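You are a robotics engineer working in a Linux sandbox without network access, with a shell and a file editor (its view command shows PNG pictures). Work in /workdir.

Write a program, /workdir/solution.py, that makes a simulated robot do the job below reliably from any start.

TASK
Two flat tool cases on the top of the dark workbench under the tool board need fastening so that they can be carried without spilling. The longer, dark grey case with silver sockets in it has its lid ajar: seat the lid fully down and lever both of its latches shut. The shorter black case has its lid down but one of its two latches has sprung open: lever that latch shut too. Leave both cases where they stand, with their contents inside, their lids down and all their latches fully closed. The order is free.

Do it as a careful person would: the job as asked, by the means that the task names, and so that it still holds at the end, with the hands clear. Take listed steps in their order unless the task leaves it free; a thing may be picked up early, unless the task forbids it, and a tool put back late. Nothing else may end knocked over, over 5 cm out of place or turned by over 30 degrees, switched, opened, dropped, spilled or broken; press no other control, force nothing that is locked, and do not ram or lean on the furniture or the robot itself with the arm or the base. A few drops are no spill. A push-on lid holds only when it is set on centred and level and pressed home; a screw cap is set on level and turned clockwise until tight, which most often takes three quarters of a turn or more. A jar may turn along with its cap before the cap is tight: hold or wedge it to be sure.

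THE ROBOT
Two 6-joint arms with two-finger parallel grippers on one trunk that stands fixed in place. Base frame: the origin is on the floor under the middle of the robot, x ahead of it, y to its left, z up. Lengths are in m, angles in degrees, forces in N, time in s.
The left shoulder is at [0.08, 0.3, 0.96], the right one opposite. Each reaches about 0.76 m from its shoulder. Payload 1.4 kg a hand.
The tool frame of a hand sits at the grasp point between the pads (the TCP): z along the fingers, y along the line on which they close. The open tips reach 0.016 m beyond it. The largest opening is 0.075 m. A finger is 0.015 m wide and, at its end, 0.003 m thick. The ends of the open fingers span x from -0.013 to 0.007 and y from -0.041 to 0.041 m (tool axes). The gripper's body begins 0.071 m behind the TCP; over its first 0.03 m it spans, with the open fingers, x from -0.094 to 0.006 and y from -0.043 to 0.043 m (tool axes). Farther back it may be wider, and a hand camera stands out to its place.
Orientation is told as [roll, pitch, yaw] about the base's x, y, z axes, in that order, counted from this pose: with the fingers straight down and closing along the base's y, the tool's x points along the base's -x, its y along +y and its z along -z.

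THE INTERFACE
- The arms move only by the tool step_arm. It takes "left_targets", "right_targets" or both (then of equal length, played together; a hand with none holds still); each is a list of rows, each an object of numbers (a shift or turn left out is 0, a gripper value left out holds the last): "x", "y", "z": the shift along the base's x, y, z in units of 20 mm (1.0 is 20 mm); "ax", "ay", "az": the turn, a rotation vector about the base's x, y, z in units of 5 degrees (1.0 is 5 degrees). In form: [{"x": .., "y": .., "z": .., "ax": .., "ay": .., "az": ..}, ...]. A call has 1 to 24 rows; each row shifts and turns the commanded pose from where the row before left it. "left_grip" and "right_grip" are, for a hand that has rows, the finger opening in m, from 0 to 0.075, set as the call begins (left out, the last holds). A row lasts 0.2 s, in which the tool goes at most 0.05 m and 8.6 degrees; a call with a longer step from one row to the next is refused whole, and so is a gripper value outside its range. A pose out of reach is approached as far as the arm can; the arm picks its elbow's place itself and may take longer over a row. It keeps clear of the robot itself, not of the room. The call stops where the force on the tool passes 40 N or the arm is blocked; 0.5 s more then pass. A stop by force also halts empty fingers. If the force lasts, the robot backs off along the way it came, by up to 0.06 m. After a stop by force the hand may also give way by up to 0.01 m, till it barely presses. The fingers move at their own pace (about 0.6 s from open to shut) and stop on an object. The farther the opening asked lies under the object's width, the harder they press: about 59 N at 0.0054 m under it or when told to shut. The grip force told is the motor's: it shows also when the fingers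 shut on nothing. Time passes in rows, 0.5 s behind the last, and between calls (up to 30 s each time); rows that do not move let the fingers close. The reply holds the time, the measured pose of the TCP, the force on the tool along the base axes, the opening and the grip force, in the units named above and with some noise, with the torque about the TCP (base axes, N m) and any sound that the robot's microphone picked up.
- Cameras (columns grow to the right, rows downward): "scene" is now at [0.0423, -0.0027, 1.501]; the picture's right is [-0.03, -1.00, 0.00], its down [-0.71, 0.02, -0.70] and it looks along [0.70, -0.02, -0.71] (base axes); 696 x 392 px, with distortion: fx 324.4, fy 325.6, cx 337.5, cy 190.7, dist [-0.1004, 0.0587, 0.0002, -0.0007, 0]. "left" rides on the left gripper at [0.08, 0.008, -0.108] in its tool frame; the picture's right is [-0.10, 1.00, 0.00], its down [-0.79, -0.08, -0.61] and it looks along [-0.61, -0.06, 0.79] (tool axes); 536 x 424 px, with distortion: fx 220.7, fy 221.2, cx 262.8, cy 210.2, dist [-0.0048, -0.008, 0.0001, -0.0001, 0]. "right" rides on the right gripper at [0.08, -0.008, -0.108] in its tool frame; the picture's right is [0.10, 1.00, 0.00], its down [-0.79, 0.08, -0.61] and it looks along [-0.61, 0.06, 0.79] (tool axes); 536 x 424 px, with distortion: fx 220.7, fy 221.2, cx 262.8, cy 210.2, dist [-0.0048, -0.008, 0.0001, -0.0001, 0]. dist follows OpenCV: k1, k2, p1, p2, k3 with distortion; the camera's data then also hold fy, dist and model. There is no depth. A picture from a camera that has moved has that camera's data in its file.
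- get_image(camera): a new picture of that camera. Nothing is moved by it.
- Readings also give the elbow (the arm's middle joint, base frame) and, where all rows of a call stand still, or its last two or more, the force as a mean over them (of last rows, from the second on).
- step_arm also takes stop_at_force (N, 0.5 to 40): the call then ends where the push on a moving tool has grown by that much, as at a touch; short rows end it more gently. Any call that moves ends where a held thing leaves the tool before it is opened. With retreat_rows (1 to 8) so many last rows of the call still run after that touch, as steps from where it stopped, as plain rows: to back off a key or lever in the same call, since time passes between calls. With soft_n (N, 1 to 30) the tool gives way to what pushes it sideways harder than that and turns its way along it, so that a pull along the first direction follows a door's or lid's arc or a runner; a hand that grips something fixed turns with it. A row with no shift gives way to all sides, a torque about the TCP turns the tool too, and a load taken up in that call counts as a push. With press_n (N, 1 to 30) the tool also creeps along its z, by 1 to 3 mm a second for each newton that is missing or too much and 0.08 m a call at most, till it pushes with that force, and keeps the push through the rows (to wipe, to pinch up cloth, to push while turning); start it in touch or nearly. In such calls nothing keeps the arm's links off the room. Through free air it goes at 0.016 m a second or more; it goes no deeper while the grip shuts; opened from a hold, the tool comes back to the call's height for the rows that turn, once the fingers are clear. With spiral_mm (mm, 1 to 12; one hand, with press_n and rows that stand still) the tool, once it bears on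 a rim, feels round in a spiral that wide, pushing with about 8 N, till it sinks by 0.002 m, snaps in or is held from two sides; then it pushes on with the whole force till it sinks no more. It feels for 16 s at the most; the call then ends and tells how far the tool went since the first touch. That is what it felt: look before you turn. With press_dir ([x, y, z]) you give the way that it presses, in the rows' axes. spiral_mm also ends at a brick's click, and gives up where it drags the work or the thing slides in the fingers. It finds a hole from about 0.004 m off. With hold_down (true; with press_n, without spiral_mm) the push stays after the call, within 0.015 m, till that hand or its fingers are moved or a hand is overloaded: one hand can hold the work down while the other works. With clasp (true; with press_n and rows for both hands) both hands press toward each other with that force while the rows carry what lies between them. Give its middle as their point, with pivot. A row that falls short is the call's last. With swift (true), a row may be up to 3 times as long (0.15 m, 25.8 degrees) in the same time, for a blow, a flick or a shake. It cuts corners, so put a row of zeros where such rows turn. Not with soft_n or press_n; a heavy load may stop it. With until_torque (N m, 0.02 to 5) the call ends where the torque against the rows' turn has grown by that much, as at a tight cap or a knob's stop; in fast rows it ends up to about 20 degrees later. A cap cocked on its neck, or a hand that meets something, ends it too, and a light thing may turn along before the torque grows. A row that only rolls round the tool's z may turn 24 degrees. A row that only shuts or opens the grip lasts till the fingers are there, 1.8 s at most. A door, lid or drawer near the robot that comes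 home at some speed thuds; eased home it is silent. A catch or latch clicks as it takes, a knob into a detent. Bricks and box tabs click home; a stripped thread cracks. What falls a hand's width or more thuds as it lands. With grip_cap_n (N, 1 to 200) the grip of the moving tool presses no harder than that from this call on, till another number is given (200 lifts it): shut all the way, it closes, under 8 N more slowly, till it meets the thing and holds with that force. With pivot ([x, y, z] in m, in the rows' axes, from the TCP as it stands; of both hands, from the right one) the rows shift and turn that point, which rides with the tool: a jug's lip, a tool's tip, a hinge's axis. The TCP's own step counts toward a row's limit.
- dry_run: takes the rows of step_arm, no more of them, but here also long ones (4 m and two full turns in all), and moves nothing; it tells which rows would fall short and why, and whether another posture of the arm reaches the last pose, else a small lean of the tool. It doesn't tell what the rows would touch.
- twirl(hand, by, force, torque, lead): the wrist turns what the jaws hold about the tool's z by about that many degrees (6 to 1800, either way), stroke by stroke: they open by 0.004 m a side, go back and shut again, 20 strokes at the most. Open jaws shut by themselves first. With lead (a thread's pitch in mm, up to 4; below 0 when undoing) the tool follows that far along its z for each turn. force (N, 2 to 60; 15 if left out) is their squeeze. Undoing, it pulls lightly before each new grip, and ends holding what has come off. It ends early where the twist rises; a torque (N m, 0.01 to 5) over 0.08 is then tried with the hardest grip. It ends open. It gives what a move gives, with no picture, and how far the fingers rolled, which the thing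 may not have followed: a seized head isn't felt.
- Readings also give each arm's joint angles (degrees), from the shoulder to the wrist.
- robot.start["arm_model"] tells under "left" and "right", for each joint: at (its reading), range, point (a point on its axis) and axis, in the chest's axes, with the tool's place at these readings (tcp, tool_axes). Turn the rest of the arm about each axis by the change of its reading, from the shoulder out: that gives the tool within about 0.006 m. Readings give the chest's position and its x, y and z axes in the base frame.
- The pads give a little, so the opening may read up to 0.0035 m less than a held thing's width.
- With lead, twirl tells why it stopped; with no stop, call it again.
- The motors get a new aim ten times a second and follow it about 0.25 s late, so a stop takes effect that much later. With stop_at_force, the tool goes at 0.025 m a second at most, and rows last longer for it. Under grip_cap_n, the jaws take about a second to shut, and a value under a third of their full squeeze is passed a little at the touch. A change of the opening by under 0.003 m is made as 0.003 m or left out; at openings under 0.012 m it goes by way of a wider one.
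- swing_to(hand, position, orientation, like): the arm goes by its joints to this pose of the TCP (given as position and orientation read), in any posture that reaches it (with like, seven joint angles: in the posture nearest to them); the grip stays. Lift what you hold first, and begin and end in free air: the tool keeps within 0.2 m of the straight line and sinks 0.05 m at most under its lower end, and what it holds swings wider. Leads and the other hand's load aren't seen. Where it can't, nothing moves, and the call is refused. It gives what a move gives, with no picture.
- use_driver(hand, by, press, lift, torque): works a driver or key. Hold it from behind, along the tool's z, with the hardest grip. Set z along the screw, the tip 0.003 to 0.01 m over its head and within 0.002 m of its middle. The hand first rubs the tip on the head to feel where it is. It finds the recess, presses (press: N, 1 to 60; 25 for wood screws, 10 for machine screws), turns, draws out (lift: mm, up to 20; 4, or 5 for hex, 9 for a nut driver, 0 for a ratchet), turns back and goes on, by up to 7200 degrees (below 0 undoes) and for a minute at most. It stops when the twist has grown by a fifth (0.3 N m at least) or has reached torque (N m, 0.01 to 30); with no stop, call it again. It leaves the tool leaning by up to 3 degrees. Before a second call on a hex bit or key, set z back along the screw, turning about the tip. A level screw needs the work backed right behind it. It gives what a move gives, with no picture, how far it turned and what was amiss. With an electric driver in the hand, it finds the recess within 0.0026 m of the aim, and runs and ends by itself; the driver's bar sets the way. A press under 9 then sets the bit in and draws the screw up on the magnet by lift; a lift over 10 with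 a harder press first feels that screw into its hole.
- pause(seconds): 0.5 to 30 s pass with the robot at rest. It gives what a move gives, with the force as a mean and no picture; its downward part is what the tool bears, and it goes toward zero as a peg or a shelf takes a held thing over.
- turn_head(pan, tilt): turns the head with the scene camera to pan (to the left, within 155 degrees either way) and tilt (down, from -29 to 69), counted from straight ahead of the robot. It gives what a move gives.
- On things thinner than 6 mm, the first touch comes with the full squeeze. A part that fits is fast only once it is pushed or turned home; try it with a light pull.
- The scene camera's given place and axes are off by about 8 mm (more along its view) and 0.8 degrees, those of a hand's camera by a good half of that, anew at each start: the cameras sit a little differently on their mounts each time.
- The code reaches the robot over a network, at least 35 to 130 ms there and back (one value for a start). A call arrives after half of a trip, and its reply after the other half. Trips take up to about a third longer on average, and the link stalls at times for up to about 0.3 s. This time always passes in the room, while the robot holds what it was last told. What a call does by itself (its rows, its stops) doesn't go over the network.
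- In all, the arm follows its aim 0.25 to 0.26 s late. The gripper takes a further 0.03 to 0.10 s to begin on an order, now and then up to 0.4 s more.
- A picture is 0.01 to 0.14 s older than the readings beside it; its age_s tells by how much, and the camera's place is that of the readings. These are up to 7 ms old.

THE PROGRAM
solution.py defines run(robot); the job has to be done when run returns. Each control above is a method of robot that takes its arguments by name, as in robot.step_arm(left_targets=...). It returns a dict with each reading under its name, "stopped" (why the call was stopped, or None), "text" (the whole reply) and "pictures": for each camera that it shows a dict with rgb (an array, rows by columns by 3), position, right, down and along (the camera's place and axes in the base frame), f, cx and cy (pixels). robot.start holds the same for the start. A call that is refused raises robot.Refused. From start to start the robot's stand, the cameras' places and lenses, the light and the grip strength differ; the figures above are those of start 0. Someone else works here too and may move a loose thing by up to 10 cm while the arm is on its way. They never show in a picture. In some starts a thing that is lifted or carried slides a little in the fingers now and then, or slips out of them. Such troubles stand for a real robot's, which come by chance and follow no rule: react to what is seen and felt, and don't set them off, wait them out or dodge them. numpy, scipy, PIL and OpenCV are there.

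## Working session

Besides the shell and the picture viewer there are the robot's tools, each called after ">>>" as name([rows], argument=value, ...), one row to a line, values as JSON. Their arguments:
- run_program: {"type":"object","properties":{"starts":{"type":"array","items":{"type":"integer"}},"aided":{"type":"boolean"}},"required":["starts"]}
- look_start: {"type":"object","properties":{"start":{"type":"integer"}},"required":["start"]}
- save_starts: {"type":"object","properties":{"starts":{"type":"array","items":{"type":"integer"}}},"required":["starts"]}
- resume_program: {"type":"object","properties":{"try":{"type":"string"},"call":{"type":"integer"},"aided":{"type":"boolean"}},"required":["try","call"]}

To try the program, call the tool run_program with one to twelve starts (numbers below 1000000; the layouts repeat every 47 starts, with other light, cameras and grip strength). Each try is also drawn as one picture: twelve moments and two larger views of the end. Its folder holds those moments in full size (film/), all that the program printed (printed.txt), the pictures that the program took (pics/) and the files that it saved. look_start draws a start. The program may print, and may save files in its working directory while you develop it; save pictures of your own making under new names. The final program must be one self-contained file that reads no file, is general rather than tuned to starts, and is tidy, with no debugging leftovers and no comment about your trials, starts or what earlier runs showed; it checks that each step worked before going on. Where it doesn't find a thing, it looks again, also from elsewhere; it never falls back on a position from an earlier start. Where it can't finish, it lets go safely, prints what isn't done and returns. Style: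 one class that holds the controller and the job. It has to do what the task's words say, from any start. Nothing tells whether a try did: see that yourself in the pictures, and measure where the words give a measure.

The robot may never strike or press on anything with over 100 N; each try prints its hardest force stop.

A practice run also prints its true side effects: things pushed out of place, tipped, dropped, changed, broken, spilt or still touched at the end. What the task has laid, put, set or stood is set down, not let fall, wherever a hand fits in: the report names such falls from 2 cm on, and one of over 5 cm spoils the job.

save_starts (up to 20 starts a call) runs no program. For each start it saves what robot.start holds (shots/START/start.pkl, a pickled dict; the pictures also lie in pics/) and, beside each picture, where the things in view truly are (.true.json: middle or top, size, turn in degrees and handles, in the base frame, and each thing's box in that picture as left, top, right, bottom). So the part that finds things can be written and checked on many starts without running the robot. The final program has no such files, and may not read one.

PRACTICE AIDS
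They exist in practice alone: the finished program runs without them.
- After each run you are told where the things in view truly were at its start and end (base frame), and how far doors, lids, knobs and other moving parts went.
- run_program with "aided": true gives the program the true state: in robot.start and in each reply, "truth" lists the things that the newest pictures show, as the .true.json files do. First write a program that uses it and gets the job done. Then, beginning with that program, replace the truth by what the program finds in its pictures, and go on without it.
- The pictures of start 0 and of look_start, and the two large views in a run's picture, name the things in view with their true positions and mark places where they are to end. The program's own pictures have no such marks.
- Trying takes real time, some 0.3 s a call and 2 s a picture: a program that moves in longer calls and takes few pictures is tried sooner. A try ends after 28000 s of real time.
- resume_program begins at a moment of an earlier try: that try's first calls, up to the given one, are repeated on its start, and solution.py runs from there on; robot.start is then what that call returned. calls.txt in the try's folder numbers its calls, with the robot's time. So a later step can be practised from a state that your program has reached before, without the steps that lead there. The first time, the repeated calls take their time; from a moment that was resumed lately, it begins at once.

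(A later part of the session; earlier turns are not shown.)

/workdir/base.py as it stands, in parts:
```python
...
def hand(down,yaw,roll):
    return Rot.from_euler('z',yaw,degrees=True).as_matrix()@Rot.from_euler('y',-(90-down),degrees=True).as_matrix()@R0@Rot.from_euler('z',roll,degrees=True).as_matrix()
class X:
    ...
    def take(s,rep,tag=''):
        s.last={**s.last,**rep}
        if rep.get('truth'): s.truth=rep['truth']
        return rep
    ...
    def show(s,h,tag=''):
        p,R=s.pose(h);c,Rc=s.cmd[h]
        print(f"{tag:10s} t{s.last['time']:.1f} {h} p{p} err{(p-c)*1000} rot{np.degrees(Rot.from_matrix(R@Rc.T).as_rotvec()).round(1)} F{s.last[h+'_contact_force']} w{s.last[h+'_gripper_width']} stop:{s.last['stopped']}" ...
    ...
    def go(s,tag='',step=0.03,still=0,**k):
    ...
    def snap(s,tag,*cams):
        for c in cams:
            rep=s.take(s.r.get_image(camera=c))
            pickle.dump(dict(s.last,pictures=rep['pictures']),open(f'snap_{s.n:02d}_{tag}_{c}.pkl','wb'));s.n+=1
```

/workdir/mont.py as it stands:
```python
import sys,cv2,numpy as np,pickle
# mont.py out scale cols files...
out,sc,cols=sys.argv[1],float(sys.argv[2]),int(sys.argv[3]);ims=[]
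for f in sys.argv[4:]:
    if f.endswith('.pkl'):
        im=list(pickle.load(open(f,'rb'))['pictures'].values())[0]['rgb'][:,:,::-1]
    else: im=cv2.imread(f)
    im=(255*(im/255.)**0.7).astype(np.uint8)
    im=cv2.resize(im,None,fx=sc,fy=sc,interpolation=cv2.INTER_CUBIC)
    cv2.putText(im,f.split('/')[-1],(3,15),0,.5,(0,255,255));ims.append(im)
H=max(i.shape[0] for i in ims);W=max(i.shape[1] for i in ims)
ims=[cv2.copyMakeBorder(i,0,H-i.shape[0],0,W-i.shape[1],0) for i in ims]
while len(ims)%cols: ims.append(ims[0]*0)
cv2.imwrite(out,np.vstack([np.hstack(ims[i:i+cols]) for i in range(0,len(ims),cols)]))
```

```bash
cd /workdir; cut -c1-190 runs/005_start0/printed.txt | sed 's/ B\[.*//' ; python3 mont.py v/a.png 1.2 2 runs/005_start0/snap_*_left.pkl runs/005_start0/snap_*lid_right.pkl
```

```text
up1        t1.9 left p[0.4003 0.3002 0.9995] err[ 0.3  0.2 -0.5] rot[0.  0.4 0. ] F[4.0, 0.2, 2.0] w0.0749 stop:None []  S[0.632, 0.05, 1.089]/-90.0/t0 S[29.7, 80.0, 80.0]
up1        t1.9 right p[ 0.4004 -0.2994  0.9999] err[ 0.4  0.6 -0.1] rot[-0.1  0.3  0.1] F[3.5, -0.2, 3.5] w0.0749 stop:None []  S[0.632, 0.05, 1.089]/-90.0/t0 S[29.7, 80.0, 80.0]
up2        t4.3 left p[0.497  0.2044 1.2063] err[-3.   4.4 -3.7] rot[-0.   0.9  0.7] F[-1.5, 0.7, -2.1] w0.0749 stop:None []  S[0.632, 0.05, 1.089]/-90.0/t0 S[29.7, 80.0, 80.0]
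up2        t4.3 right p[ 0.4592 -0.2511  1.1243] err[-0.8 -1.1  4.3] rot[ 0.1 -0.5 -0.4] F[-0.4, -0.7, 0.9] w0.0 stop:None []  S[0.632, 0.05, 1.089]/-90.0/t0 S[29.7, 80.0, 80.0]
over       t6.0 left p[0.6084 0.0813 1.2141] err[-1.6  1.3  4.1] rot[-0.1 -0.6 -0.2] F[-8.9, 3.9, -7.1] w0.0749 stop:None []  S[0.632, 0.05, 1.089]/-90.0/t0 S[29.7, 80.0, 80.0]
down       t7.0 left p[0.6132 0.0793 1.1821] err[ 3.2 -0.7 -7.9] rot[ 0.5  1.  -0.2] F[5.8, -2.2, 2.6] w0.0749 stop:None []  S[0.633, 0.05, 1.089]/-90.0/t0 S[23.1, 80.0, 80.0]
down       t7.9 left p[0.6125 0.0794 1.1775] err[ 2.5 -0.6 -2.5] rot[ 0.2  0.4 -0.2] F[5.1, -1.7, 3.7] w0.0749 stop:None []  S[0.633, 0.05, 1.089]/-90.0/t0 S[20.3, 80.0, 80.0]
down       t8.9 left p[0.6124 0.0794 1.1658] err[ 2.4 -0.6 -4.2] rot[ 0.3  0.7 -0.2] F[5.4, -2.1, 2.4] w0.0749 stop:None []  S[0.633, 0.05, 1.089]/-90.0/t0 S[12.4, 80.0, 80.0]
down       t9.8 left p[0.6124 0.0794 1.1553] err[ 2.4 -0.6 -4.7] rot[ 0.2  0.7 -0.2] F[3.6, -1.4, 2.5] w0.0749 stop:None []  S[0.633, 0.05, 1.089]/-90.0/t0 S[3.9, 80.0, 80.0]
down       t10.8 left p[0.613  0.0792 1.1508] err[ 3.  -0.8  0.8] rot[-0.2 -0.3 -0.2] F[6.3, -1.9, 3.1] w0.0749 stop:None ['heard: thud']  S[0.633, 0.05, 1.089]/-90.0/t0 S[-0.0, 80.0, 80.0] 
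down       t11.7 left p[0.6133 0.0792 1.1498] err[ 3.3 -0.8  9.8] rot[-0.7 -1.5 -0.3] F[4.8, -1.8, 2.9] w0.0749 stop:None []  S[0.633, 0.05, 1.089]/-90.0/t0 S[-0.0, 80.0, 80.0]
down       t12.7 left p[0.6132 0.0791 1.1487] err[ 3.2 -0.9 18.7] rot[-1.3 -2.9 -0.2] F[6.7, -2.0, 4.8] w0.0749 stop:None []  S[0.633, 0.05, 1.089]/-90.0/t0 S[-0.0, 80.0, 80.0]
down       t13.6 left p[0.6143 0.0783 1.1481] err[ 4.3 -1.7 28.1] rot[-2.1 -4.6 -0.2] F[6.8, -2.2, 5.4] w0.0749 stop:None []  S[0.633, 0.05, 1.089]/-90.0/t0 S[-0.0, 80.0, 80.0]
down       t14.6 left p[0.6146 0.0773 1.147 ] err[ 4.6 -2.7 37. ] rot[-2.9 -5.9 -0.2] F[6.8, -2.0, 6.2] w0.0749 stop:None []  S[0.633, 0.05, 1.089]/-90.0/t0 S[-0.0, 80.0, 80.0]
down       t15.5 left p[0.6163 0.077  1.146 ] err[ 6.3 -3.  46. ] rot[-3.6 -7.4 -0.1] F[5.4, -1.8, 5.2] w0.0749 stop:None []  S[0.633, 0.05, 1.089]/-90.0/t0 S[-0.0, 80.0, 80.0]
off        t16.8 left p[0.6075 0.0806 1.1708] err[-2.5  0.6  0.8] rot[-0.5 -0.1 -0.2] F[-9.9, 3.8, -6.0] w0.0749 stop:None []  S[0.633, 0.05, 1.089]/-90.0/t0 S[-0.0, 80.0, 80.0]
back       t18.5 left p[0.5009 0.1434 1.1458] err[ 0.9 -2.6 -4.2] rot[ 0.2  0.8 -0.4] F[5.4, -2.7, 1.5] w0.0 stop:None []  S[0.633, 0.05, 1.089]/-90.0/t0 S[-0.0, 80.0, 80.0]
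low        t19.9 left p[0.5201 0.146  1.066 ] err[0.1 0.  6. ] rot[-0.3 -0.4  0.2] F[-3.0, -0.4, 2.4] w0.0 stop:None []  S[0.633, 0.05, 1.089]/-90.0/t0 S[-0.0, 80.0, 80.0]
in         t20.9 left p[0.5468 0.1448 1.0616] err[-3.2 -1.2  1.6] rot[-0.1 -0.1  0.2] F[-4.9, 1.0, -0.9] w0.0 stop:None []  S[0.633, 0.05, 1.089]/-90.0/t0 S[-0.0, 80.0, 80.0]
lift       t22.0 left p[0.5484 0.1454 1.0619] err[-1.6 -0.6 -8.1] rot[0.2 0.9 0.2] F[-1.4, -1.0, -2.0] w0.0 stop:None []  S[0.633, 0.05, 1.089]/-90.0/t0 S[-0.0, 80.0, 80.0]
lift       t22.9 left p[0.5491 0.1455 1.0656] err[-0.9 -0.5 -9.4] rot[0.2 1.  0.2] F[-0.2, -0.6, -3.4] w0.0 stop:None []  S[0.633, 0.05, 1.089]/-90.0/t0 S[-0.0, 80.0, 80.0]
lift       t23.9 left p[0.5491 0.1456 1.0713] err[-0.9 -0.4 -8.7] rot[0.2 0.9 0.2] F[0.1, -0.9, -2.1] w0.0 stop:None []  S[0.633, 0.05, 1.089]/-90.0/t0 S[-0.0, 80.0, 80.0]
lift       t24.8 left p[0.5492 0.1456 1.0765] err[-0.8 -0.4 -8.5] rot[0.2 0.9 0.2] F[0.4, -1.0, -2.6] w0.0 stop:None []  S[0.633, 0.05, 1.089]/-90.0/t0 S[-0.0, 80.0, 80.0]
lift       t25.8 left p[0.5493 0.1456 1.081 ] err[-0.7 -0.4 -9. ] rot[0.2 0.9 0.2] F[-0.6, -0.3, -3.6] w0.0 stop:None []  S[0.633, 0.05, 1.089]/-90.0/t0 S[-0.0, 80.0, 80.0]
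lift       t26.7 left p[0.5494 0.1456 1.0823] err[ -0.6  -0.4 -12.7] rot[0.4 1.4 0.3] F[0.8, -0.3, -3.5] w0.0 stop:None []  S[0.633, 0.05, 1.089]/-90.0/t0 S[-0.0, 79.7, 80.0]
lift       t27.7 left p[0.5491 0.146  1.0833] err[ -0.9   0.  -16.7] rot[0.6 2.  0.3] F[0.1, -1.1, -2.9] w0.0 stop:None []  S[0.633, 0.05, 1.089]/-90.0/t0 S[-0.0, 78.7, 80.0]
lift       t28.6 left p[0.549  0.1456 1.0876] err[ -1.   -0.4 -17.4] rot[0.6 2.1 0.2] F[-0.3, -0.3, -3.5] w0.0 stop:None []  S[0.633, 0.05, 1.089]/-90.0/t0 S[-0.0, 70.9, 80.0]
lift       t29.6 left p[0.55   0.1458 1.0926] err[  0.   -0.2 -17.4] rot[0.6 2.1 0.3] F[0.4, -1.0, -4.0] w0.0 stop:None []  S[0.633, 0.05, 1.089]/-90.0/t0 S[-0.0, 61.9, 80.0]
lift       t30.5 left p[0.55   0.1457 1.0971] err[  0.   -0.3 -17.9] rot[0.6 2.1 0.3] F[-0.5, -1.4, -3.7] w0.0 stop:None []  S[0.633, 0.05, 1.089]/-90.0/t0 S[-0.0, 55.3, 80.0]
lift       t31.5 left p[0.55   0.1457 1.1032] err[  0.   -0.3 -16.8] rot[0.6 2.  0.3] F[3.9, -2.6, -2.2] w0.0 stop:None []  S[0.633, 0.05, 1.089]/-90.0/t0 S[-0.0, 46.8, 80.0]
push       t32.5 left p[0.5502 0.1455 1.1025] err[ -2.8  -0.5 -12.5] rot[0.6 2.  0.1] F[-2.9, -0.6, -1.7] w0.0 stop:None []  S[0.633, 0.05, 1.089]/-90.0/t0 S[-0.0, 46.8, 80.0]
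push       t33.5 left p[0.5516 0.1448 1.1029] err[ -4.4  -1.2 -12.1] rot[ 0.6  1.9 -0.1] F[-5.7, 0.2, -2.1] w0.0 stop:None []  S[0.633, 0.05, 1.089]/-90.0/t0 S[-0.0, 41.7, 80.0]
push       t34.4 left p[0.5542 0.1449 1.1042] err[ -4.8  -1.1 -10.8] rot[ 0.5  1.8 -0.1] F[-4.3, 1.6, -2.1] w0.0 stop:None []  S[0.635, 0.05, 1.089]/-91.0/t0 S[-0.0, 40.0, 80.0]
push       t35.4 left p[0.5569 0.1452 1.1052] err[-5.1 -0.8 -9.8] rot[ 0.5  1.7 -0.1] F[-4.1, 0.3, -2.4] w0.0 stop:None []  S[0.636, 0.05, 1.089]/-91.0/t0 S[-0.0, 34.6, 80.0]
push       t36.3 left p[0.5601 0.1452 1.1066] err[-4.9 -0.8 -8.4] rot[0.4 1.5 0. ] F[-8.4, 1.7, -3.5] w0.0 stop:None []  S[0.638, 0.049, 1.089]/-92.0/t0 S[-0.0, 28.8, 80.0]
push       t37.3 left p[0.5635 0.1454 1.107 ] err[-4.5 -0.6 -8. ] rot[0.4 1.4 0.1] F[-3.9, 0.1, -1.0] w0.0 stop:None []  S[0.64, 0.049, 1.089]/-93.0/t0 S[-0.0, 27.5, 80.0]
push       t38.2 left p[0.567  0.1455 1.1077] err[-4.  -0.5 -7.3] rot[0.3 1.3 0.1] F[-4.7, 0.5, -1.7] w0.0 stop:None []  S[0.642, 0.049, 1.089]/-93.0/t0 S[-0.0, 26.6, 80.0]
push       t39.2 left p[0.5695 0.1455 1.1082] err[-4.5 -0.5 -6.8] rot[0.3 1.2 0.1] F[-5.8, 1.1, -1.4] w0.0 stop:None []  S[0.643, 0.048, 1.089]/-94.0/t0 S[-0.0, 25.0, 80.0]
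push       t40.1 left p[0.5726 0.1459 1.109 ] err[-4.4 -0.1 -6. ] rot[0.3 1.1 0.1] F[-5.4, 1.2, -1.7] w0.0 stop:None []  S[0.645, 0.048, 1.089]/-95.0/t0 S[-0.0, 22.4, 80.0]
push       t41.1 left p[0.5755 0.1456 1.1104] err[-4.5 -0.4 -4.6] rot[0.2 0.9 0.1] F[-5.0, 1.4, -1.4] w0.0 stop:None []  S[0.646, 0.048, 1.089]/-95.0/t0 S[-0.0, 17.1, 80.0]
push       t42.0 left p[0.5786 0.1454 1.1112] err[-4.4 -0.6 -3.8] rot[0.2 0.8 0.1] F[-6.5, 1.8, -2.6] w0.0 stop:None []  S[0.648, 0.047, 1.089]/-96.0/t0 S[-0.0, 13.6, 80.0]
push       t43.0 left p[0.5817 0.1456 1.1122] err[-4.3 -0.4 -2.8] rot[0.1 0.6 0.1] F[-5.5, 1.6, -2.6] w0.0 stop:None []  S[0.649, 0.047, 1.089]/-96.0/t0 S[-0.0, 10.2, 80.0]
push       t43.9 left p[0.5855 0.1457 1.1127] err[-3.5 -0.3 -2.3] rot[0.1 0.5 0.1] F[-5.2, 0.2, -1.7] w0.0 stop:None []  S[0.651, 0.046, 1.089]/-97.0/t0 S[-0.0, 9.8, 80.0]
```

View /workdir/v/a.png

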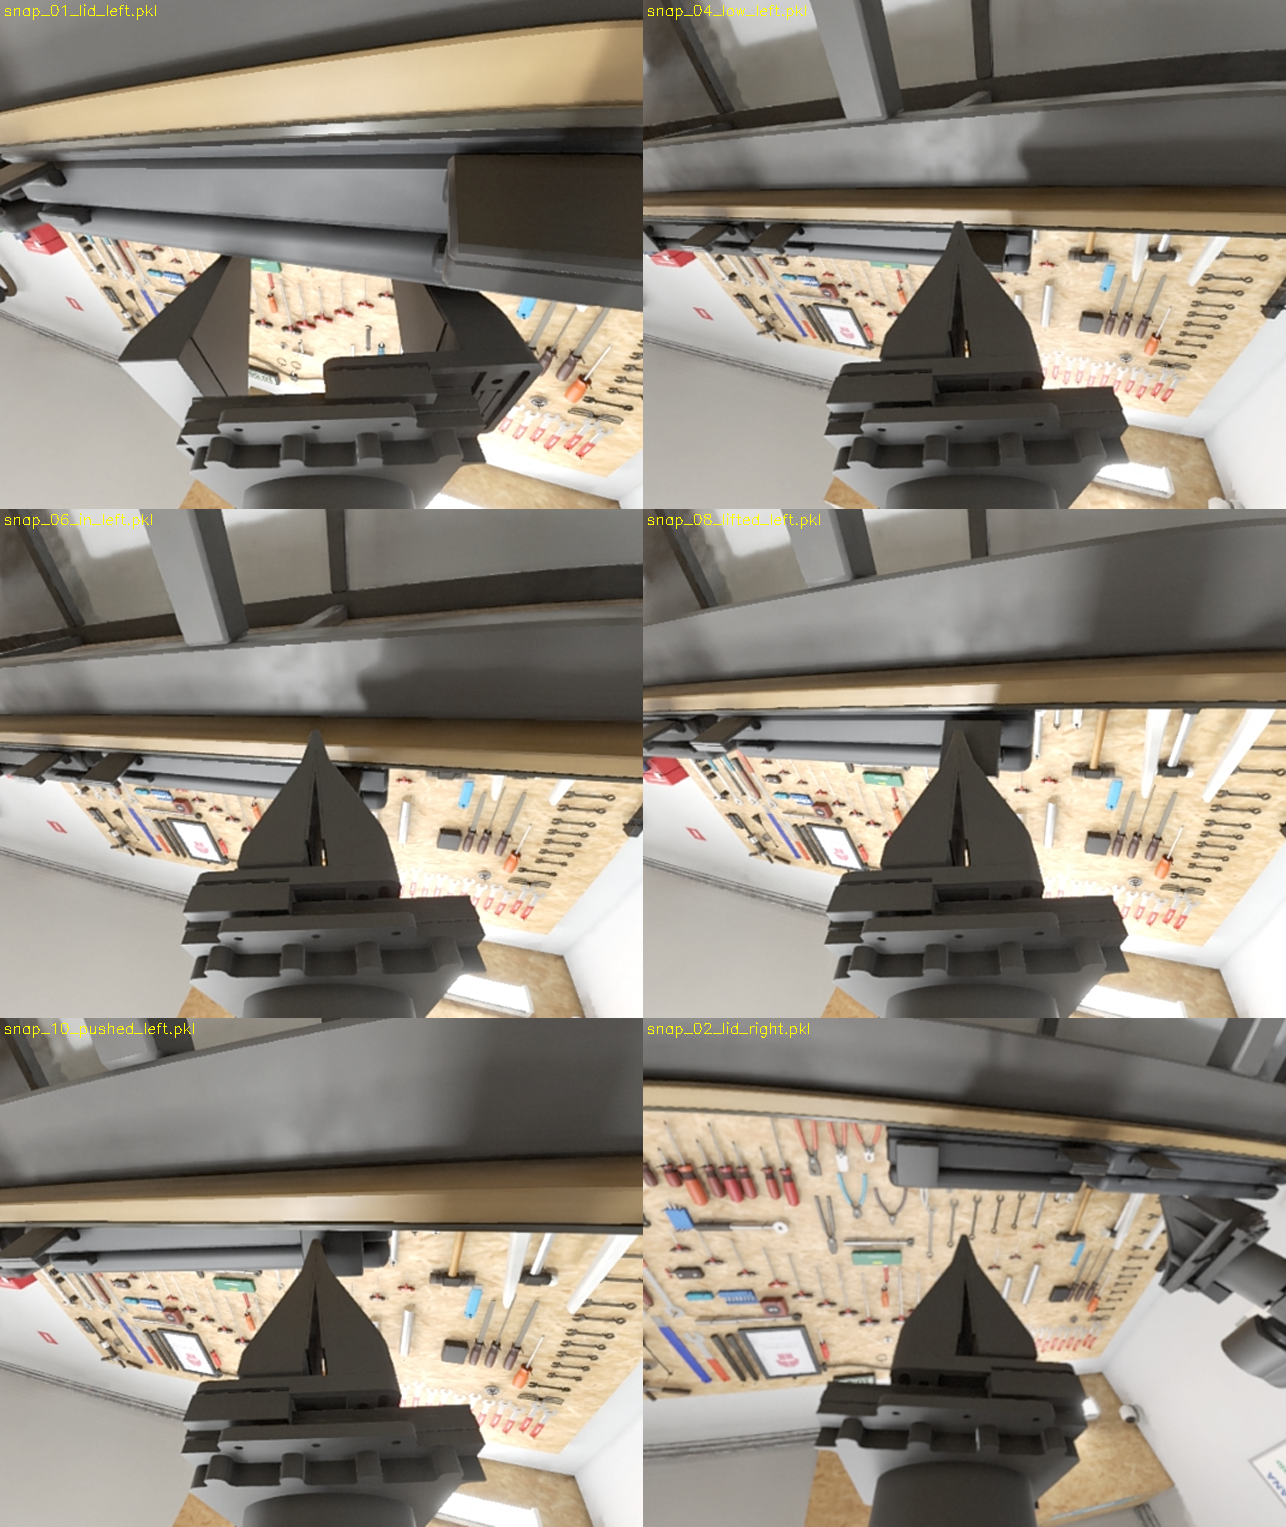

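```bash
cd /workdir; cat > exp.py <<'E'
def run(robot):
    x=X(robot)
    x.go('up1',left=((.40,.3,1.0),hand(45,0,0)),right=((.40,-.3,1.0),hand(45,0,0)))
    x.go('up2',left=((.47,.2,1.08),hand(0,-15,0)),right=((.50,-.1,1.23),hand(10,25,0)),left_grip=0.,right_grip=0.03)
    x.go('over',right=((.61,.04,1.23),hand(10,28,0)))
    x.go('down',right=((.61,.04,1.135),None),step=0.006)
    x.snap('lid','scene','left')
    for i in range(4):
        rep=x.take(robot.step_arm(right_targets=[dict(x=0.)]*15,press_n=20,press_dir=[0,0,-1],hold_down=True))
        x.show('right','press'); print(rep['right_joint angles'],rep['right_torque'])
    x.snap('held','scene','left')
    x.go('low',left=((.52,.146,1.06),hand(0,-15,0)))
    x.go('in',left=((.55,.146,1.06),hand(0,-15,0)))
    x.go('lift',left=((.55,.146,1.13),None),step=0.005)
    x.show('right')
    for a in np.arange(.555,.62,0.005):
        rep=x.go('push',left=((a,.146,1.125),None),still=2)
        if 'click' in rep['text']: break
    x.show('right')
    x.snap('pushed','scene','left')
    x.go('back',left=((.52,.146,1.125),None))
    for i in range(10):
        p,R=x.cmd['right']
        x.go('release',right=(p+[0,0,.02],None))
E
cat base.py exp.py > solution.py
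```

```text
(no output)
```

>>> run_program(starts=[0], aided=true)

```text
start 0: the program ran to its end; ended at 55 s after 41 calls; force stops 0; side effects: none; picture: runs/006_start0/film.png
truly, at the start (base frame, m): bit case left latch middle [0.564, -0.13, 1.087], turned to 80.0 degrees (shut 0.0, open 80.0); socket set case lid middle [0.646, 0.05, 1.136], turned to 29.7 degrees (shut 0.0, open 105.0); socket set case left latch middle [0.57, 0.146, 1.087], turned to 80.0 degrees (shut 0.0, open 80.0); socket set case right latch middle [0.57, -0.046, 1.087], turned to 80.0 degrees (shut 0.0, open 80.0); bit case right latch middle [0.576, -0.27, 1.105], turned to 0.0 degrees (shut 0.0, open 80.0); bit case middle [0.622, -0.2, 1.091], turned -90.0 degrees; quarter-inch socket middle [0.614, 0.155, 1.092], turned -90.0 degrees; bit case lid middle [0.623, -0.2, 1.116], turned to -0.0 degrees (shut 0.0, open 105.0); quarter-inch socket middle [0.614, 0.125, 1.092], turned -90.0 degrees; quarter-inch socket middle [0.614, 0.095, 1.092], turned -90.0 degrees; quarter-inch socket middle [0.614, 0.065, 1.092], turned -90.0 degrees; glove tub middle [0.7, 0.207, 0.665], turned -90.0 degrees; socket set case middle [0.632, 0.05, 1.089], turned -90.0 degrees; quarter-inch socket middle [0.614, 0.035, 1.092], turned -90.0 degrees; patch kit case right latch middle [0.718, 0.415, 1.1], turned to 0.0 degrees (shut 0.0, open 80.0); pannier bag middle [0.78, 0.387, 0.764], turned -90.0 degrees
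truly, at the end (base frame, m): socket set case lid middle [0.679, 0.055, 1.115], turned to -0.0 degrees (shut 0.0, open 105.0); socket set case left latch middle [0.62, 0.155, 1.087], turned to 80.0 degrees (shut 0.0, open 80.0); socket set case right latch middle [0.608, -0.037, 1.087], turned to 80.0 degrees (shut 0.0, open 80.0); socket set case middle [0.677, 0.055, 1.089], turned -93.0 degrees; bit case lid middle [0.623, -0.2, 1.116], turned to -0.0 degrees (shut 0.0, open 105.0); bit case middle [0.622, -0.2, 1.091], turned -90.0 degrees; patch kit case right latch middle [0.718, 0.415, 1.1], turned to 0.0 degrees (shut 0.0, open 80.0); bit case right latch middle [0.576, -0.27, 1.105], turned to 0.0 degrees (shut 0.0, open 80.0); patch kit case lid middle [0.754, 0.458, 1.107], turned to -0.0 degrees (shut 0.0, open 105.0); patch kit case middle [0.752, 0.457, 1.087], turned -82.0 degrees; patch kit case left latch middle [0.708, 0.489, 1.1], turned to 0.0 degrees (shut 0.0, open 80.0)
truly, parts that move: bit case left latch turns from 0 (shut) to 80 (open) degrees: 80 at the start, 80 to 80 on the way, 80 at the end; socket set case lid turns from 0 (shut) to 105 (open) degrees: 29.7 at the start, -0 to 29.7 on the way, -0 at the end; socket set case left latch turns from 0 (shut) to 80 (open) degrees: 80 at the start, 80 to 80 on the way, 80 at the end; socket set case right latch turns from 0 (shut) to 80 (open) degrees: 80 at the start, 80 to 80 on the way, 80 at the end; bit case right latch turns from 0 (shut) to 80 (open) degrees: 0 at the start, 0 to 0 on the way, 0 at the end; bit case lid turns from 0 (shut) to 105 (open) degrees: -0 at the start, -0 to -0 on the way, -0 at the end; patch kit case right latch turns from 0 (shut) to 80 (open) degrees: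 0 at the start, 0 to 0 on the way, 0 at the end; patch kit case left latch turns from 0 (shut) to 80 (open) degrees: 0 at the start, 0 to 0 on the way, 0 at the end
23  1.1152] err[-22.4 -17.  -39.8] rot[ 21.1 -38.6   0.8] F[-3.2, -2.7, -2.6] w0.0298 stop:None ['stops so far: 2']  S[0.677, 0.055, 1.089]/-93.0/t0 S[-0.0, 80.0, 80.0] B[0.622, -0.2, 1.091]/-90.0/t2 B[-0.0, 80.0, 0.0]
release    t49.0 right p[0.5871 0.0232 1.1359] err[-22.9 -16.8 -39.1] rot[ 21.  -38.5   0.8] F[3.6, 1.3, -2.4] w0.0298 stop:None ['stops so far: 2']  S[0.677, 0.055, 1.089]/-93.0/t0 S[-0.0, 80.0, 80.0] B[0.622, -0.2, 1.091]/-90.0/t2 B[-0.0, 80.0, 0.0]
release    t49.7 right p[0.5874 0.0249 1.1538] err[-22.6 -15.1 -41.2] rot[ 21.  -38.3   1. ] F[-1.2, -1.1, -3.6] w0.0298 stop:None ['stops so far: 2']  S[0.677, 0.055, 1.089]/-93.0/t0 S[-0.0, 80.0, 80.0] B[0.622, -0.2, 1.091]/-90.0/t2 B[-0.0, 80.0, 0.0]
release    t50.5 right p[0.5875 0.0235 1.1746] err[-22.5 -16.5 -40.4] rot[ 21.  -38.4   0.8] F[-0.3, 0.6, -2.6] w0.0298 stop:None ['stops so far: 2']  S[0.677, 0.055, 1.089]/-93.0/t0 S[-0.0, 80.0, 80.0] B[0.622, -0.2, 1.091]/-90.0/t2 B[-0.0, 80.0, 0.0]
release    t51.2 right p[0.5887 0.024  1.1939] err[-21.3 -16.  -41.1] rot[ 21.  -38.3   0.9] F[-1.1, -0.4, -3.5] w0.0298 stop:None ['stops so far: 2']  S[0.677, 0.055, 1.089]/-93.0/t0 S[-0.0, 80.0, 80.0] B[0.622, -0.2, 1.091]/-90.0/t2 B[-0.0, 80.0, 0.0]
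release    t52.0 right p[0.5897 0.0249 1.2134] err[-20.3 -15.1 -41.6] rot[ 21.  -38.4   0.8] F[-0.8, -0.5, -3.4] w0.0298 stop:None ['stops so far: 2']  S[0.677, 0.055, 1.089]/-93.0/t0 S[-0.0, 80.0, 80.0] B[0.622, -0.2, 1.091]/-90.0/t2 B[-0.0, 80.0, 0.0]
release    t52.7 right p[0.5901 0.0252 1.2326] err[-19.9 -14.8 -42.4] rot[ 21.  -38.3   0.8] F[-4.8, -2.7, -3.3] w0.0298 stop:None ['stops so far: 2']  S[0.677, 0.055, 1.089]/-93.0/t0 S[-0.0, 80.0, 80.0] B[0.622, -0.2, 1.091]/-90.0/t2 B[-0.0, 80.0, 0.0]
release    t53.5 right p[0.5904 0.0245 1.2536] err[-19.6 -15.5 -41.4] rot[ 21.  -38.4   0.8] F[-1.7, -0.6, -3.6] w0.0298 stop:None ['stops so far: 2']  S[0.677, 0.055, 1.089]/-93.0/t0 S[-0.0, 80.0, 80.0] B[0.622, -0.2, 1.091]/-90.0/t2 B[-0.0, 80.0, 0.0]
release    t54.2 right p[0.5918 0.0244 1.2726] err[-18.2 -15.6 -42.4] rot[ 20.9 -38.3   0.8] F[-4.3, -2.2, -4.5] w0.0298 stop:None ['stops so far: 2']  S[0.677, 0.055, 1.089]/-93.0/t0 S[-0.0, 80.0, 80.0] B[0.622, -0.2, 1.091]/-90.0/t2 B[-0.0, 80.0, 0.0]
release    t54.9 right p[0.591  0.0256 1.2953] err[-19.  -14.4 -39.7] rot[ 21.1 -38.5   0.9] F[3.7, 2.6, -1.6] w0.0298 stop:None ['stops so far: 2']  S[0.677, 0.055, 1.089]/-93.0/t0 S[-0.0, 80.0, 80.0] B[0.622, -0.2, 1.091]/-90.0/t2 B[-0.0, 80.0, 0.0]
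```

```bash
cd /workdir; cut -c1-290 runs/006_start0/printed.txt | sed 's/ B\[.*//' | head -24 ; python3 mont.py v/a.png 1.2 2 runs/006_start0/snap_*.pkl
```

```text
up1        t2.0 left p[0.4004 0.3002 0.9994] err[ 0.4  0.2 -0.6] rot[0.  0.4 0. ] F[5.3, 0.4, 2.3] w0.0749 stop:None []  S[0.632, 0.05, 1.089]/-90.0/t0 S[29.7, 80.0, 80.0]
up1        t2.0 right p[ 0.3997 -0.2994  0.9997] err[-0.3  0.6 -0.3] rot[-0.1  0.7  0.1] F[2.2, -0.2, 2.3] w0.0749 stop:None []  S[0.632, 0.05, 1.089]/-90.0/t0 S[29.7, 80.0, 80.0]
up2        t4.7 left p[0.4706 0.2031 1.0844] err[0.6 3.1 4.4] rot[-0.6 -0.3  0.7] F[0.2, 1.3, 2.3] w0.0 stop:None []  S[0.632, 0.05, 1.089]/-90.0/t0 S[29.7, 80.0, 80.0]
up2        t4.7 right p[ 0.4987 -0.1029  1.2272] err[-1.3 -2.9 -2.8] rot[-0.1  0.4 -0.7] F[0.1, -0.3, 0.4] w0.0298 stop:None []  S[0.632, 0.05, 1.089]/-90.0/t0 S[29.7, 80.0, 80.0]
over       t6.5 right p[0.5951 0.0188 1.2336] err[-14.9 -21.2   3.6] rot[ 0.1 -0.7 -0.3] F[-1.6, -2.2, -0.3] w0.0298 stop:None []  S[0.632, 0.05, 1.089]/-90.0/t0 S[29.7, 80.0, 80.0]
down       t10.2 right p[0.5958 0.0238 1.1443] err[-14.2 -16.2   9.3] rot[ 0.4 -1.3 -0.1] F[4.6, 2.7, 4.1] w0.0298 stop:None ['heard: thud']  S[0.646, 0.053, 1.089]/-88.0/t0 S[-0.0, 80.0, 80.0]
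press      t13.9 right p[0.6005 0.0262 1.1386] err[ -9.5 -13.8   3.6] rot[  6.8 -11.4  -0.2] F[1.3, 0.1, 8.0] w0.0298 stop:None []  S[0.654, 0.057, 1.089]/-89.0/t0 S[-0.0, 80.0, 80.0]
[32.3, 26.6, 0.0, 83.4, -23.3, 94.4, 0.4] [-0.13, 0.1, 0.03]
press      t17.9 right p[0.6001 0.0253 1.1454] err[ -9.9 -14.7  10.4] rot[ 13.4 -23.   -0.3] F[-0.6, -0.5, 0.2] w0.0298 stop:stopped in row 15 (right hand): the arm was blocked (hand on something outside); the commanded pose is now the measured one ['stops so far: 1', 'stopped in row 15 (r
[32.3, 28.6, 0.0, 92.0, -47.2, 94.5, -0.2] [0.11, -0.02, 0.02]
press      t21.4 right p[0.5936 0.022  1.136 ] err[-16.4 -18.    1. ] rot[ 18.7 -31.4  -0.2] F[1.0, 0.5, 7.8] w0.0298 stop:None ['stops so far: 1']  S[0.657, 0.058, 1.089]/-89.0/t0 S[-0.0, 80.0, 80.0]
[32.3, 33.1, 0.0, 97.5, -67.2, 94.2, -0.2] [-0.08, 0.0, -0.04]
press      t25.5 right p[0.5831 0.0207 1.1176] err[-26.9 -19.3 -17.4] rot[ 22.5 -41.    0.8] F[-1.1, -0.1, 0.4] w0.0298 stop:stopped in row 15 (right hand): the arm was blocked (hand on something outside); the commanded pose is now the measured one ['stops so far: 2', 'stopped in row 15 (r
[32.5, 40.9, 0.0, 99.6, -87.3, 92.9, -1.9] [0.02, -0.08, 0.0]
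low        t26.8 left p[0.5186 0.1521 1.0624] err[-1.4  6.1  2.4] rot[-0.5  0.2  0.5] F[-6.5, 3.9, -1.4] w0.0 stop:None ['stops so far: 2']  S[0.661, 0.059, 1.089]/-87.0/t0 S[-0.0, 80.0, 80.0]
in         t27.7 left p[0.5472 0.1495 1.0669] err[-2.8  3.5  6.9] rot[-0.8 -0.5  0.7] F[-6.9, 1.3, -1.3] w0.0 stop:None ['stops so far: 2']  S[0.661, 0.059, 1.089]/-87.0/t0 S[-0.0, 80.0, 80.0]
lift       t31.1 left p[0.5514 0.1492 1.1238] err[ 1.4  3.2 -6.2] rot[-0.4  0.7  0.7] F[-1.2, -0.8, -2.9] w0.0 stop:None ['stops so far: 2']  S[0.661, 0.059, 1.089]/-87.0/t0 S[-0.0, 80.0, 80.0]
           t31.1 right p[0.5843 0.0217 1.1142] err[-25.7 -18.3 -20.8] rot[ 22.1 -40.3   0.8] F[-0.3, 0.0, 0.4] w0.0298 stop:None ['stops so far: 2']  S[0.661, 0.059, 1.089]/-87.0/t0 S[-0.0, 80.0, 80.0]
push       t32.2 left p[0.5522 0.1495 1.1252] err[-2.8  3.5  0.2] rot[-0.5  0.4  0.7] F[-4.2, 0.5, -1.5] w0.0 stop:None ['stops so far: 2']  S[0.661, 0.059, 1.089]/-87.0/t0 S[-0.0, 80.0, 80.0]
push       t33.4 left p[0.5575 0.1501 1.1271] err[-2.5  4.1  2.1] rot[-0.6  0.1  0.8] F[-5.3, 1.1, 0.0] w0.0 stop:None ['stops so far: 2']  S[0.661, 0.059, 1.089]/-87.0/t0 S[-0.0, 80.0, 80.0]
push       t34.5 left p[0.5624 0.1492 1.1261] err[-2.6  3.2  1.1] rot[-0.6  0.2  0.7] F[-4.2, -0.7, -1.2] w0.0 stop:None ['stops so far: 2']  S[0.661, 0.059, 1.089]/-87.0/t0 S[-0.0, 80.0, 80.0]
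push       t35.7 left p[0.5675 0.1497 1.1281] err[-2.5  3.7  3.1] rot[-0.7 -0.1  0.8] F[-3.7, -0.2, -2.2] w0.0 stop:None ['stops so far: 2']  S[0.661, 0.059, 1.089]/-87.0/t0 S[-0.0, 80.0, 80.0]
push       t36.8 left p[0.5729 0.1493 1.1279] err[-2.1  3.3  2.9] rot[-0.7 -0.2  0.7] F[-3.9, 0.6, -0.7] w0.0 stop:None ['stops so far: 2']  S[0.661, 0.059, 1.089]/-87.0/t0 S[-0.0, 80.0, 80.0]
push       t38.0 left p[0.5784 0.1487 1.1296] err[-1.6  2.7  4.6] rot[-0.8 -0.5  0.7] F[-4.0, 0.9, -1.3] w0.0 stop:None ['stops so far: 2']  S[0.661, 0.059, 1.089]/-87.0/t0 S[-0.0, 80.0, 80.0]
```

View /workdir/v/a.png

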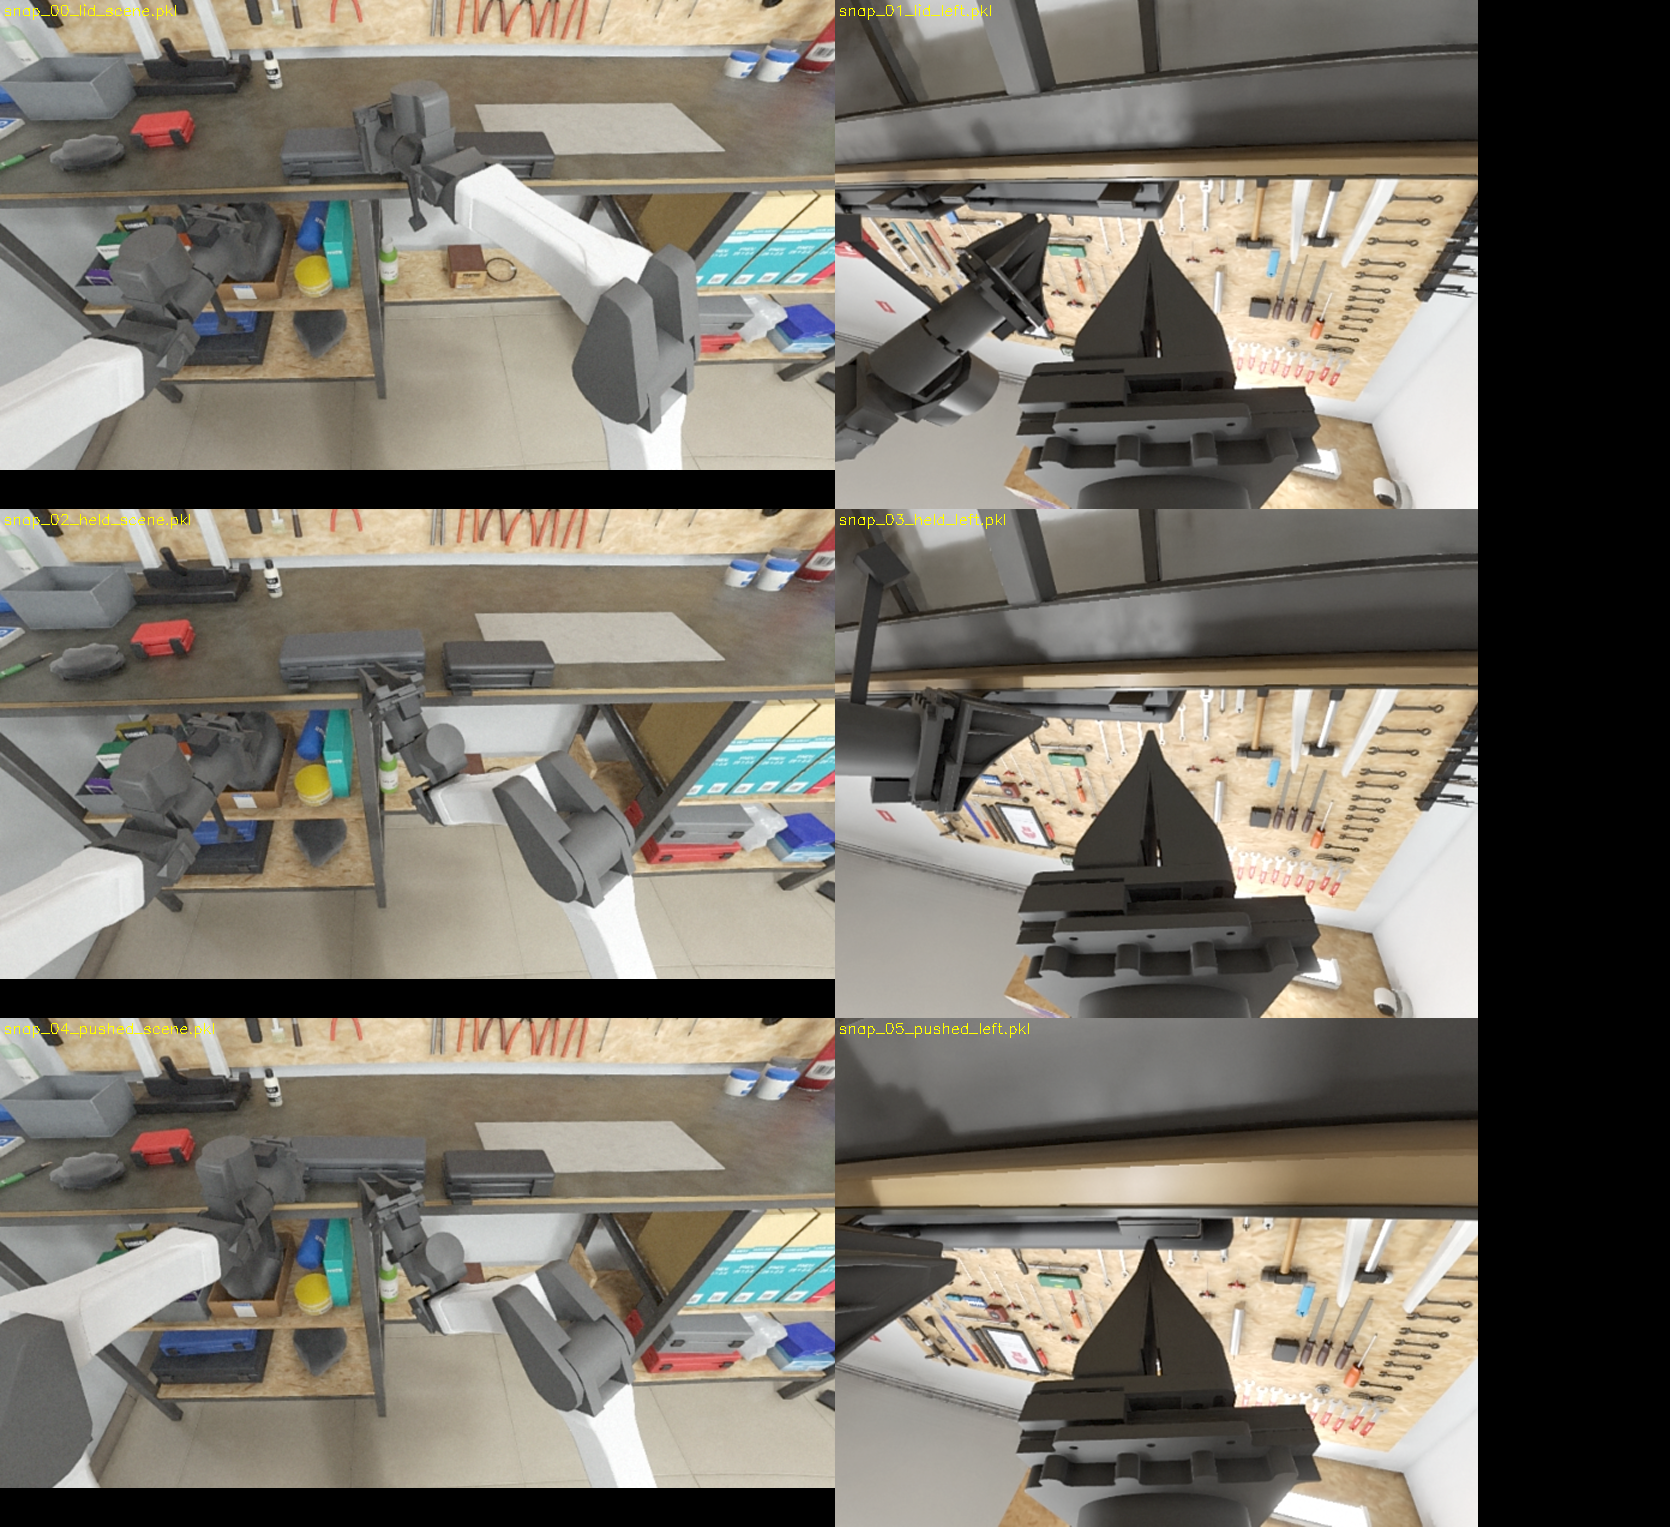

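```bash
cd /workdir; cat >> base.py <<'E'
class Arm:
    K=np.array([80,80,1e9,80,10,10,10.])
    def __init__(s,robot,h): s.m=robot.start['arm_model'][h];s.o=np.array(robot.start['chest position'])
    def fk(s,q):
        m=s.m;R=np.eye(3);t=np.zeros(3);P=[];A=[]
        for i in range(7):
            a=np.array(m['axis'][i],float);p=np.array(m['point'][i])
            P.append(R@p+t+s.o);A.append(R@a)
            if i==2: continue
            r=Rot.from_rotvec(a/np.linalg.norm(a)*np.radians(q[i]-m['at'][i])).as_matrix()
            t=t+R@(p-r@p);R=R@r
        return R@np.array(m['tcp'])+t+s.o,R@np.array(m['tool_axes']).T,np.array(P),np.array(A)
    def loaded(s,q,F,tip=(0,0,.014)):
        p,R,P,A=s.fk(q);c=p+R@tip
        dq=np.degrees(np.cross(A,c-P)@F/s.K)
        return s.fk(np.array(q)+dq)[:2],dq
E
cat > exp.py <<'E'
def run(robot):
    x=X(robot);A=Arm(robot,'right')
    x.go('up1',left=((.40,.3,1.0),hand(45,0,0)),right=((.40,-.3,1.0),hand(45,0,0)))
    x.go('up2',left=((.47,.2,1.08),hand(0,-15,0)),right=((.50,-.1,1.21),hand(0,25,0)),left_grip=0.,right_grip=0.03)
    x.go('over',right=((.625,.03,1.21),hand(0,28,0)))
    x.go('down',right=((.625,.03,1.16),hand(5,28,0)),step=0.004)
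    x.go('down',right=((.625,.03,1.125),hand(10,28,0)),step=0.004)
    x.snap('lid','scene','left')
    q=x.last['right_joint angles']
    for f in range(2,26,2):
        (p,R),dq=A.loaded(q,np.array([0,0,-f]))
        print(f,p,dq.round(1))
        rep=x.go('load',right=(p,R),step=0.008,still=2); print(rep['right_joint angles'])
        if rep['stopped']: break
    x.snap('held','scene','left')
E
cat base.py exp.py > solution.py
```

```text
(no output)
```

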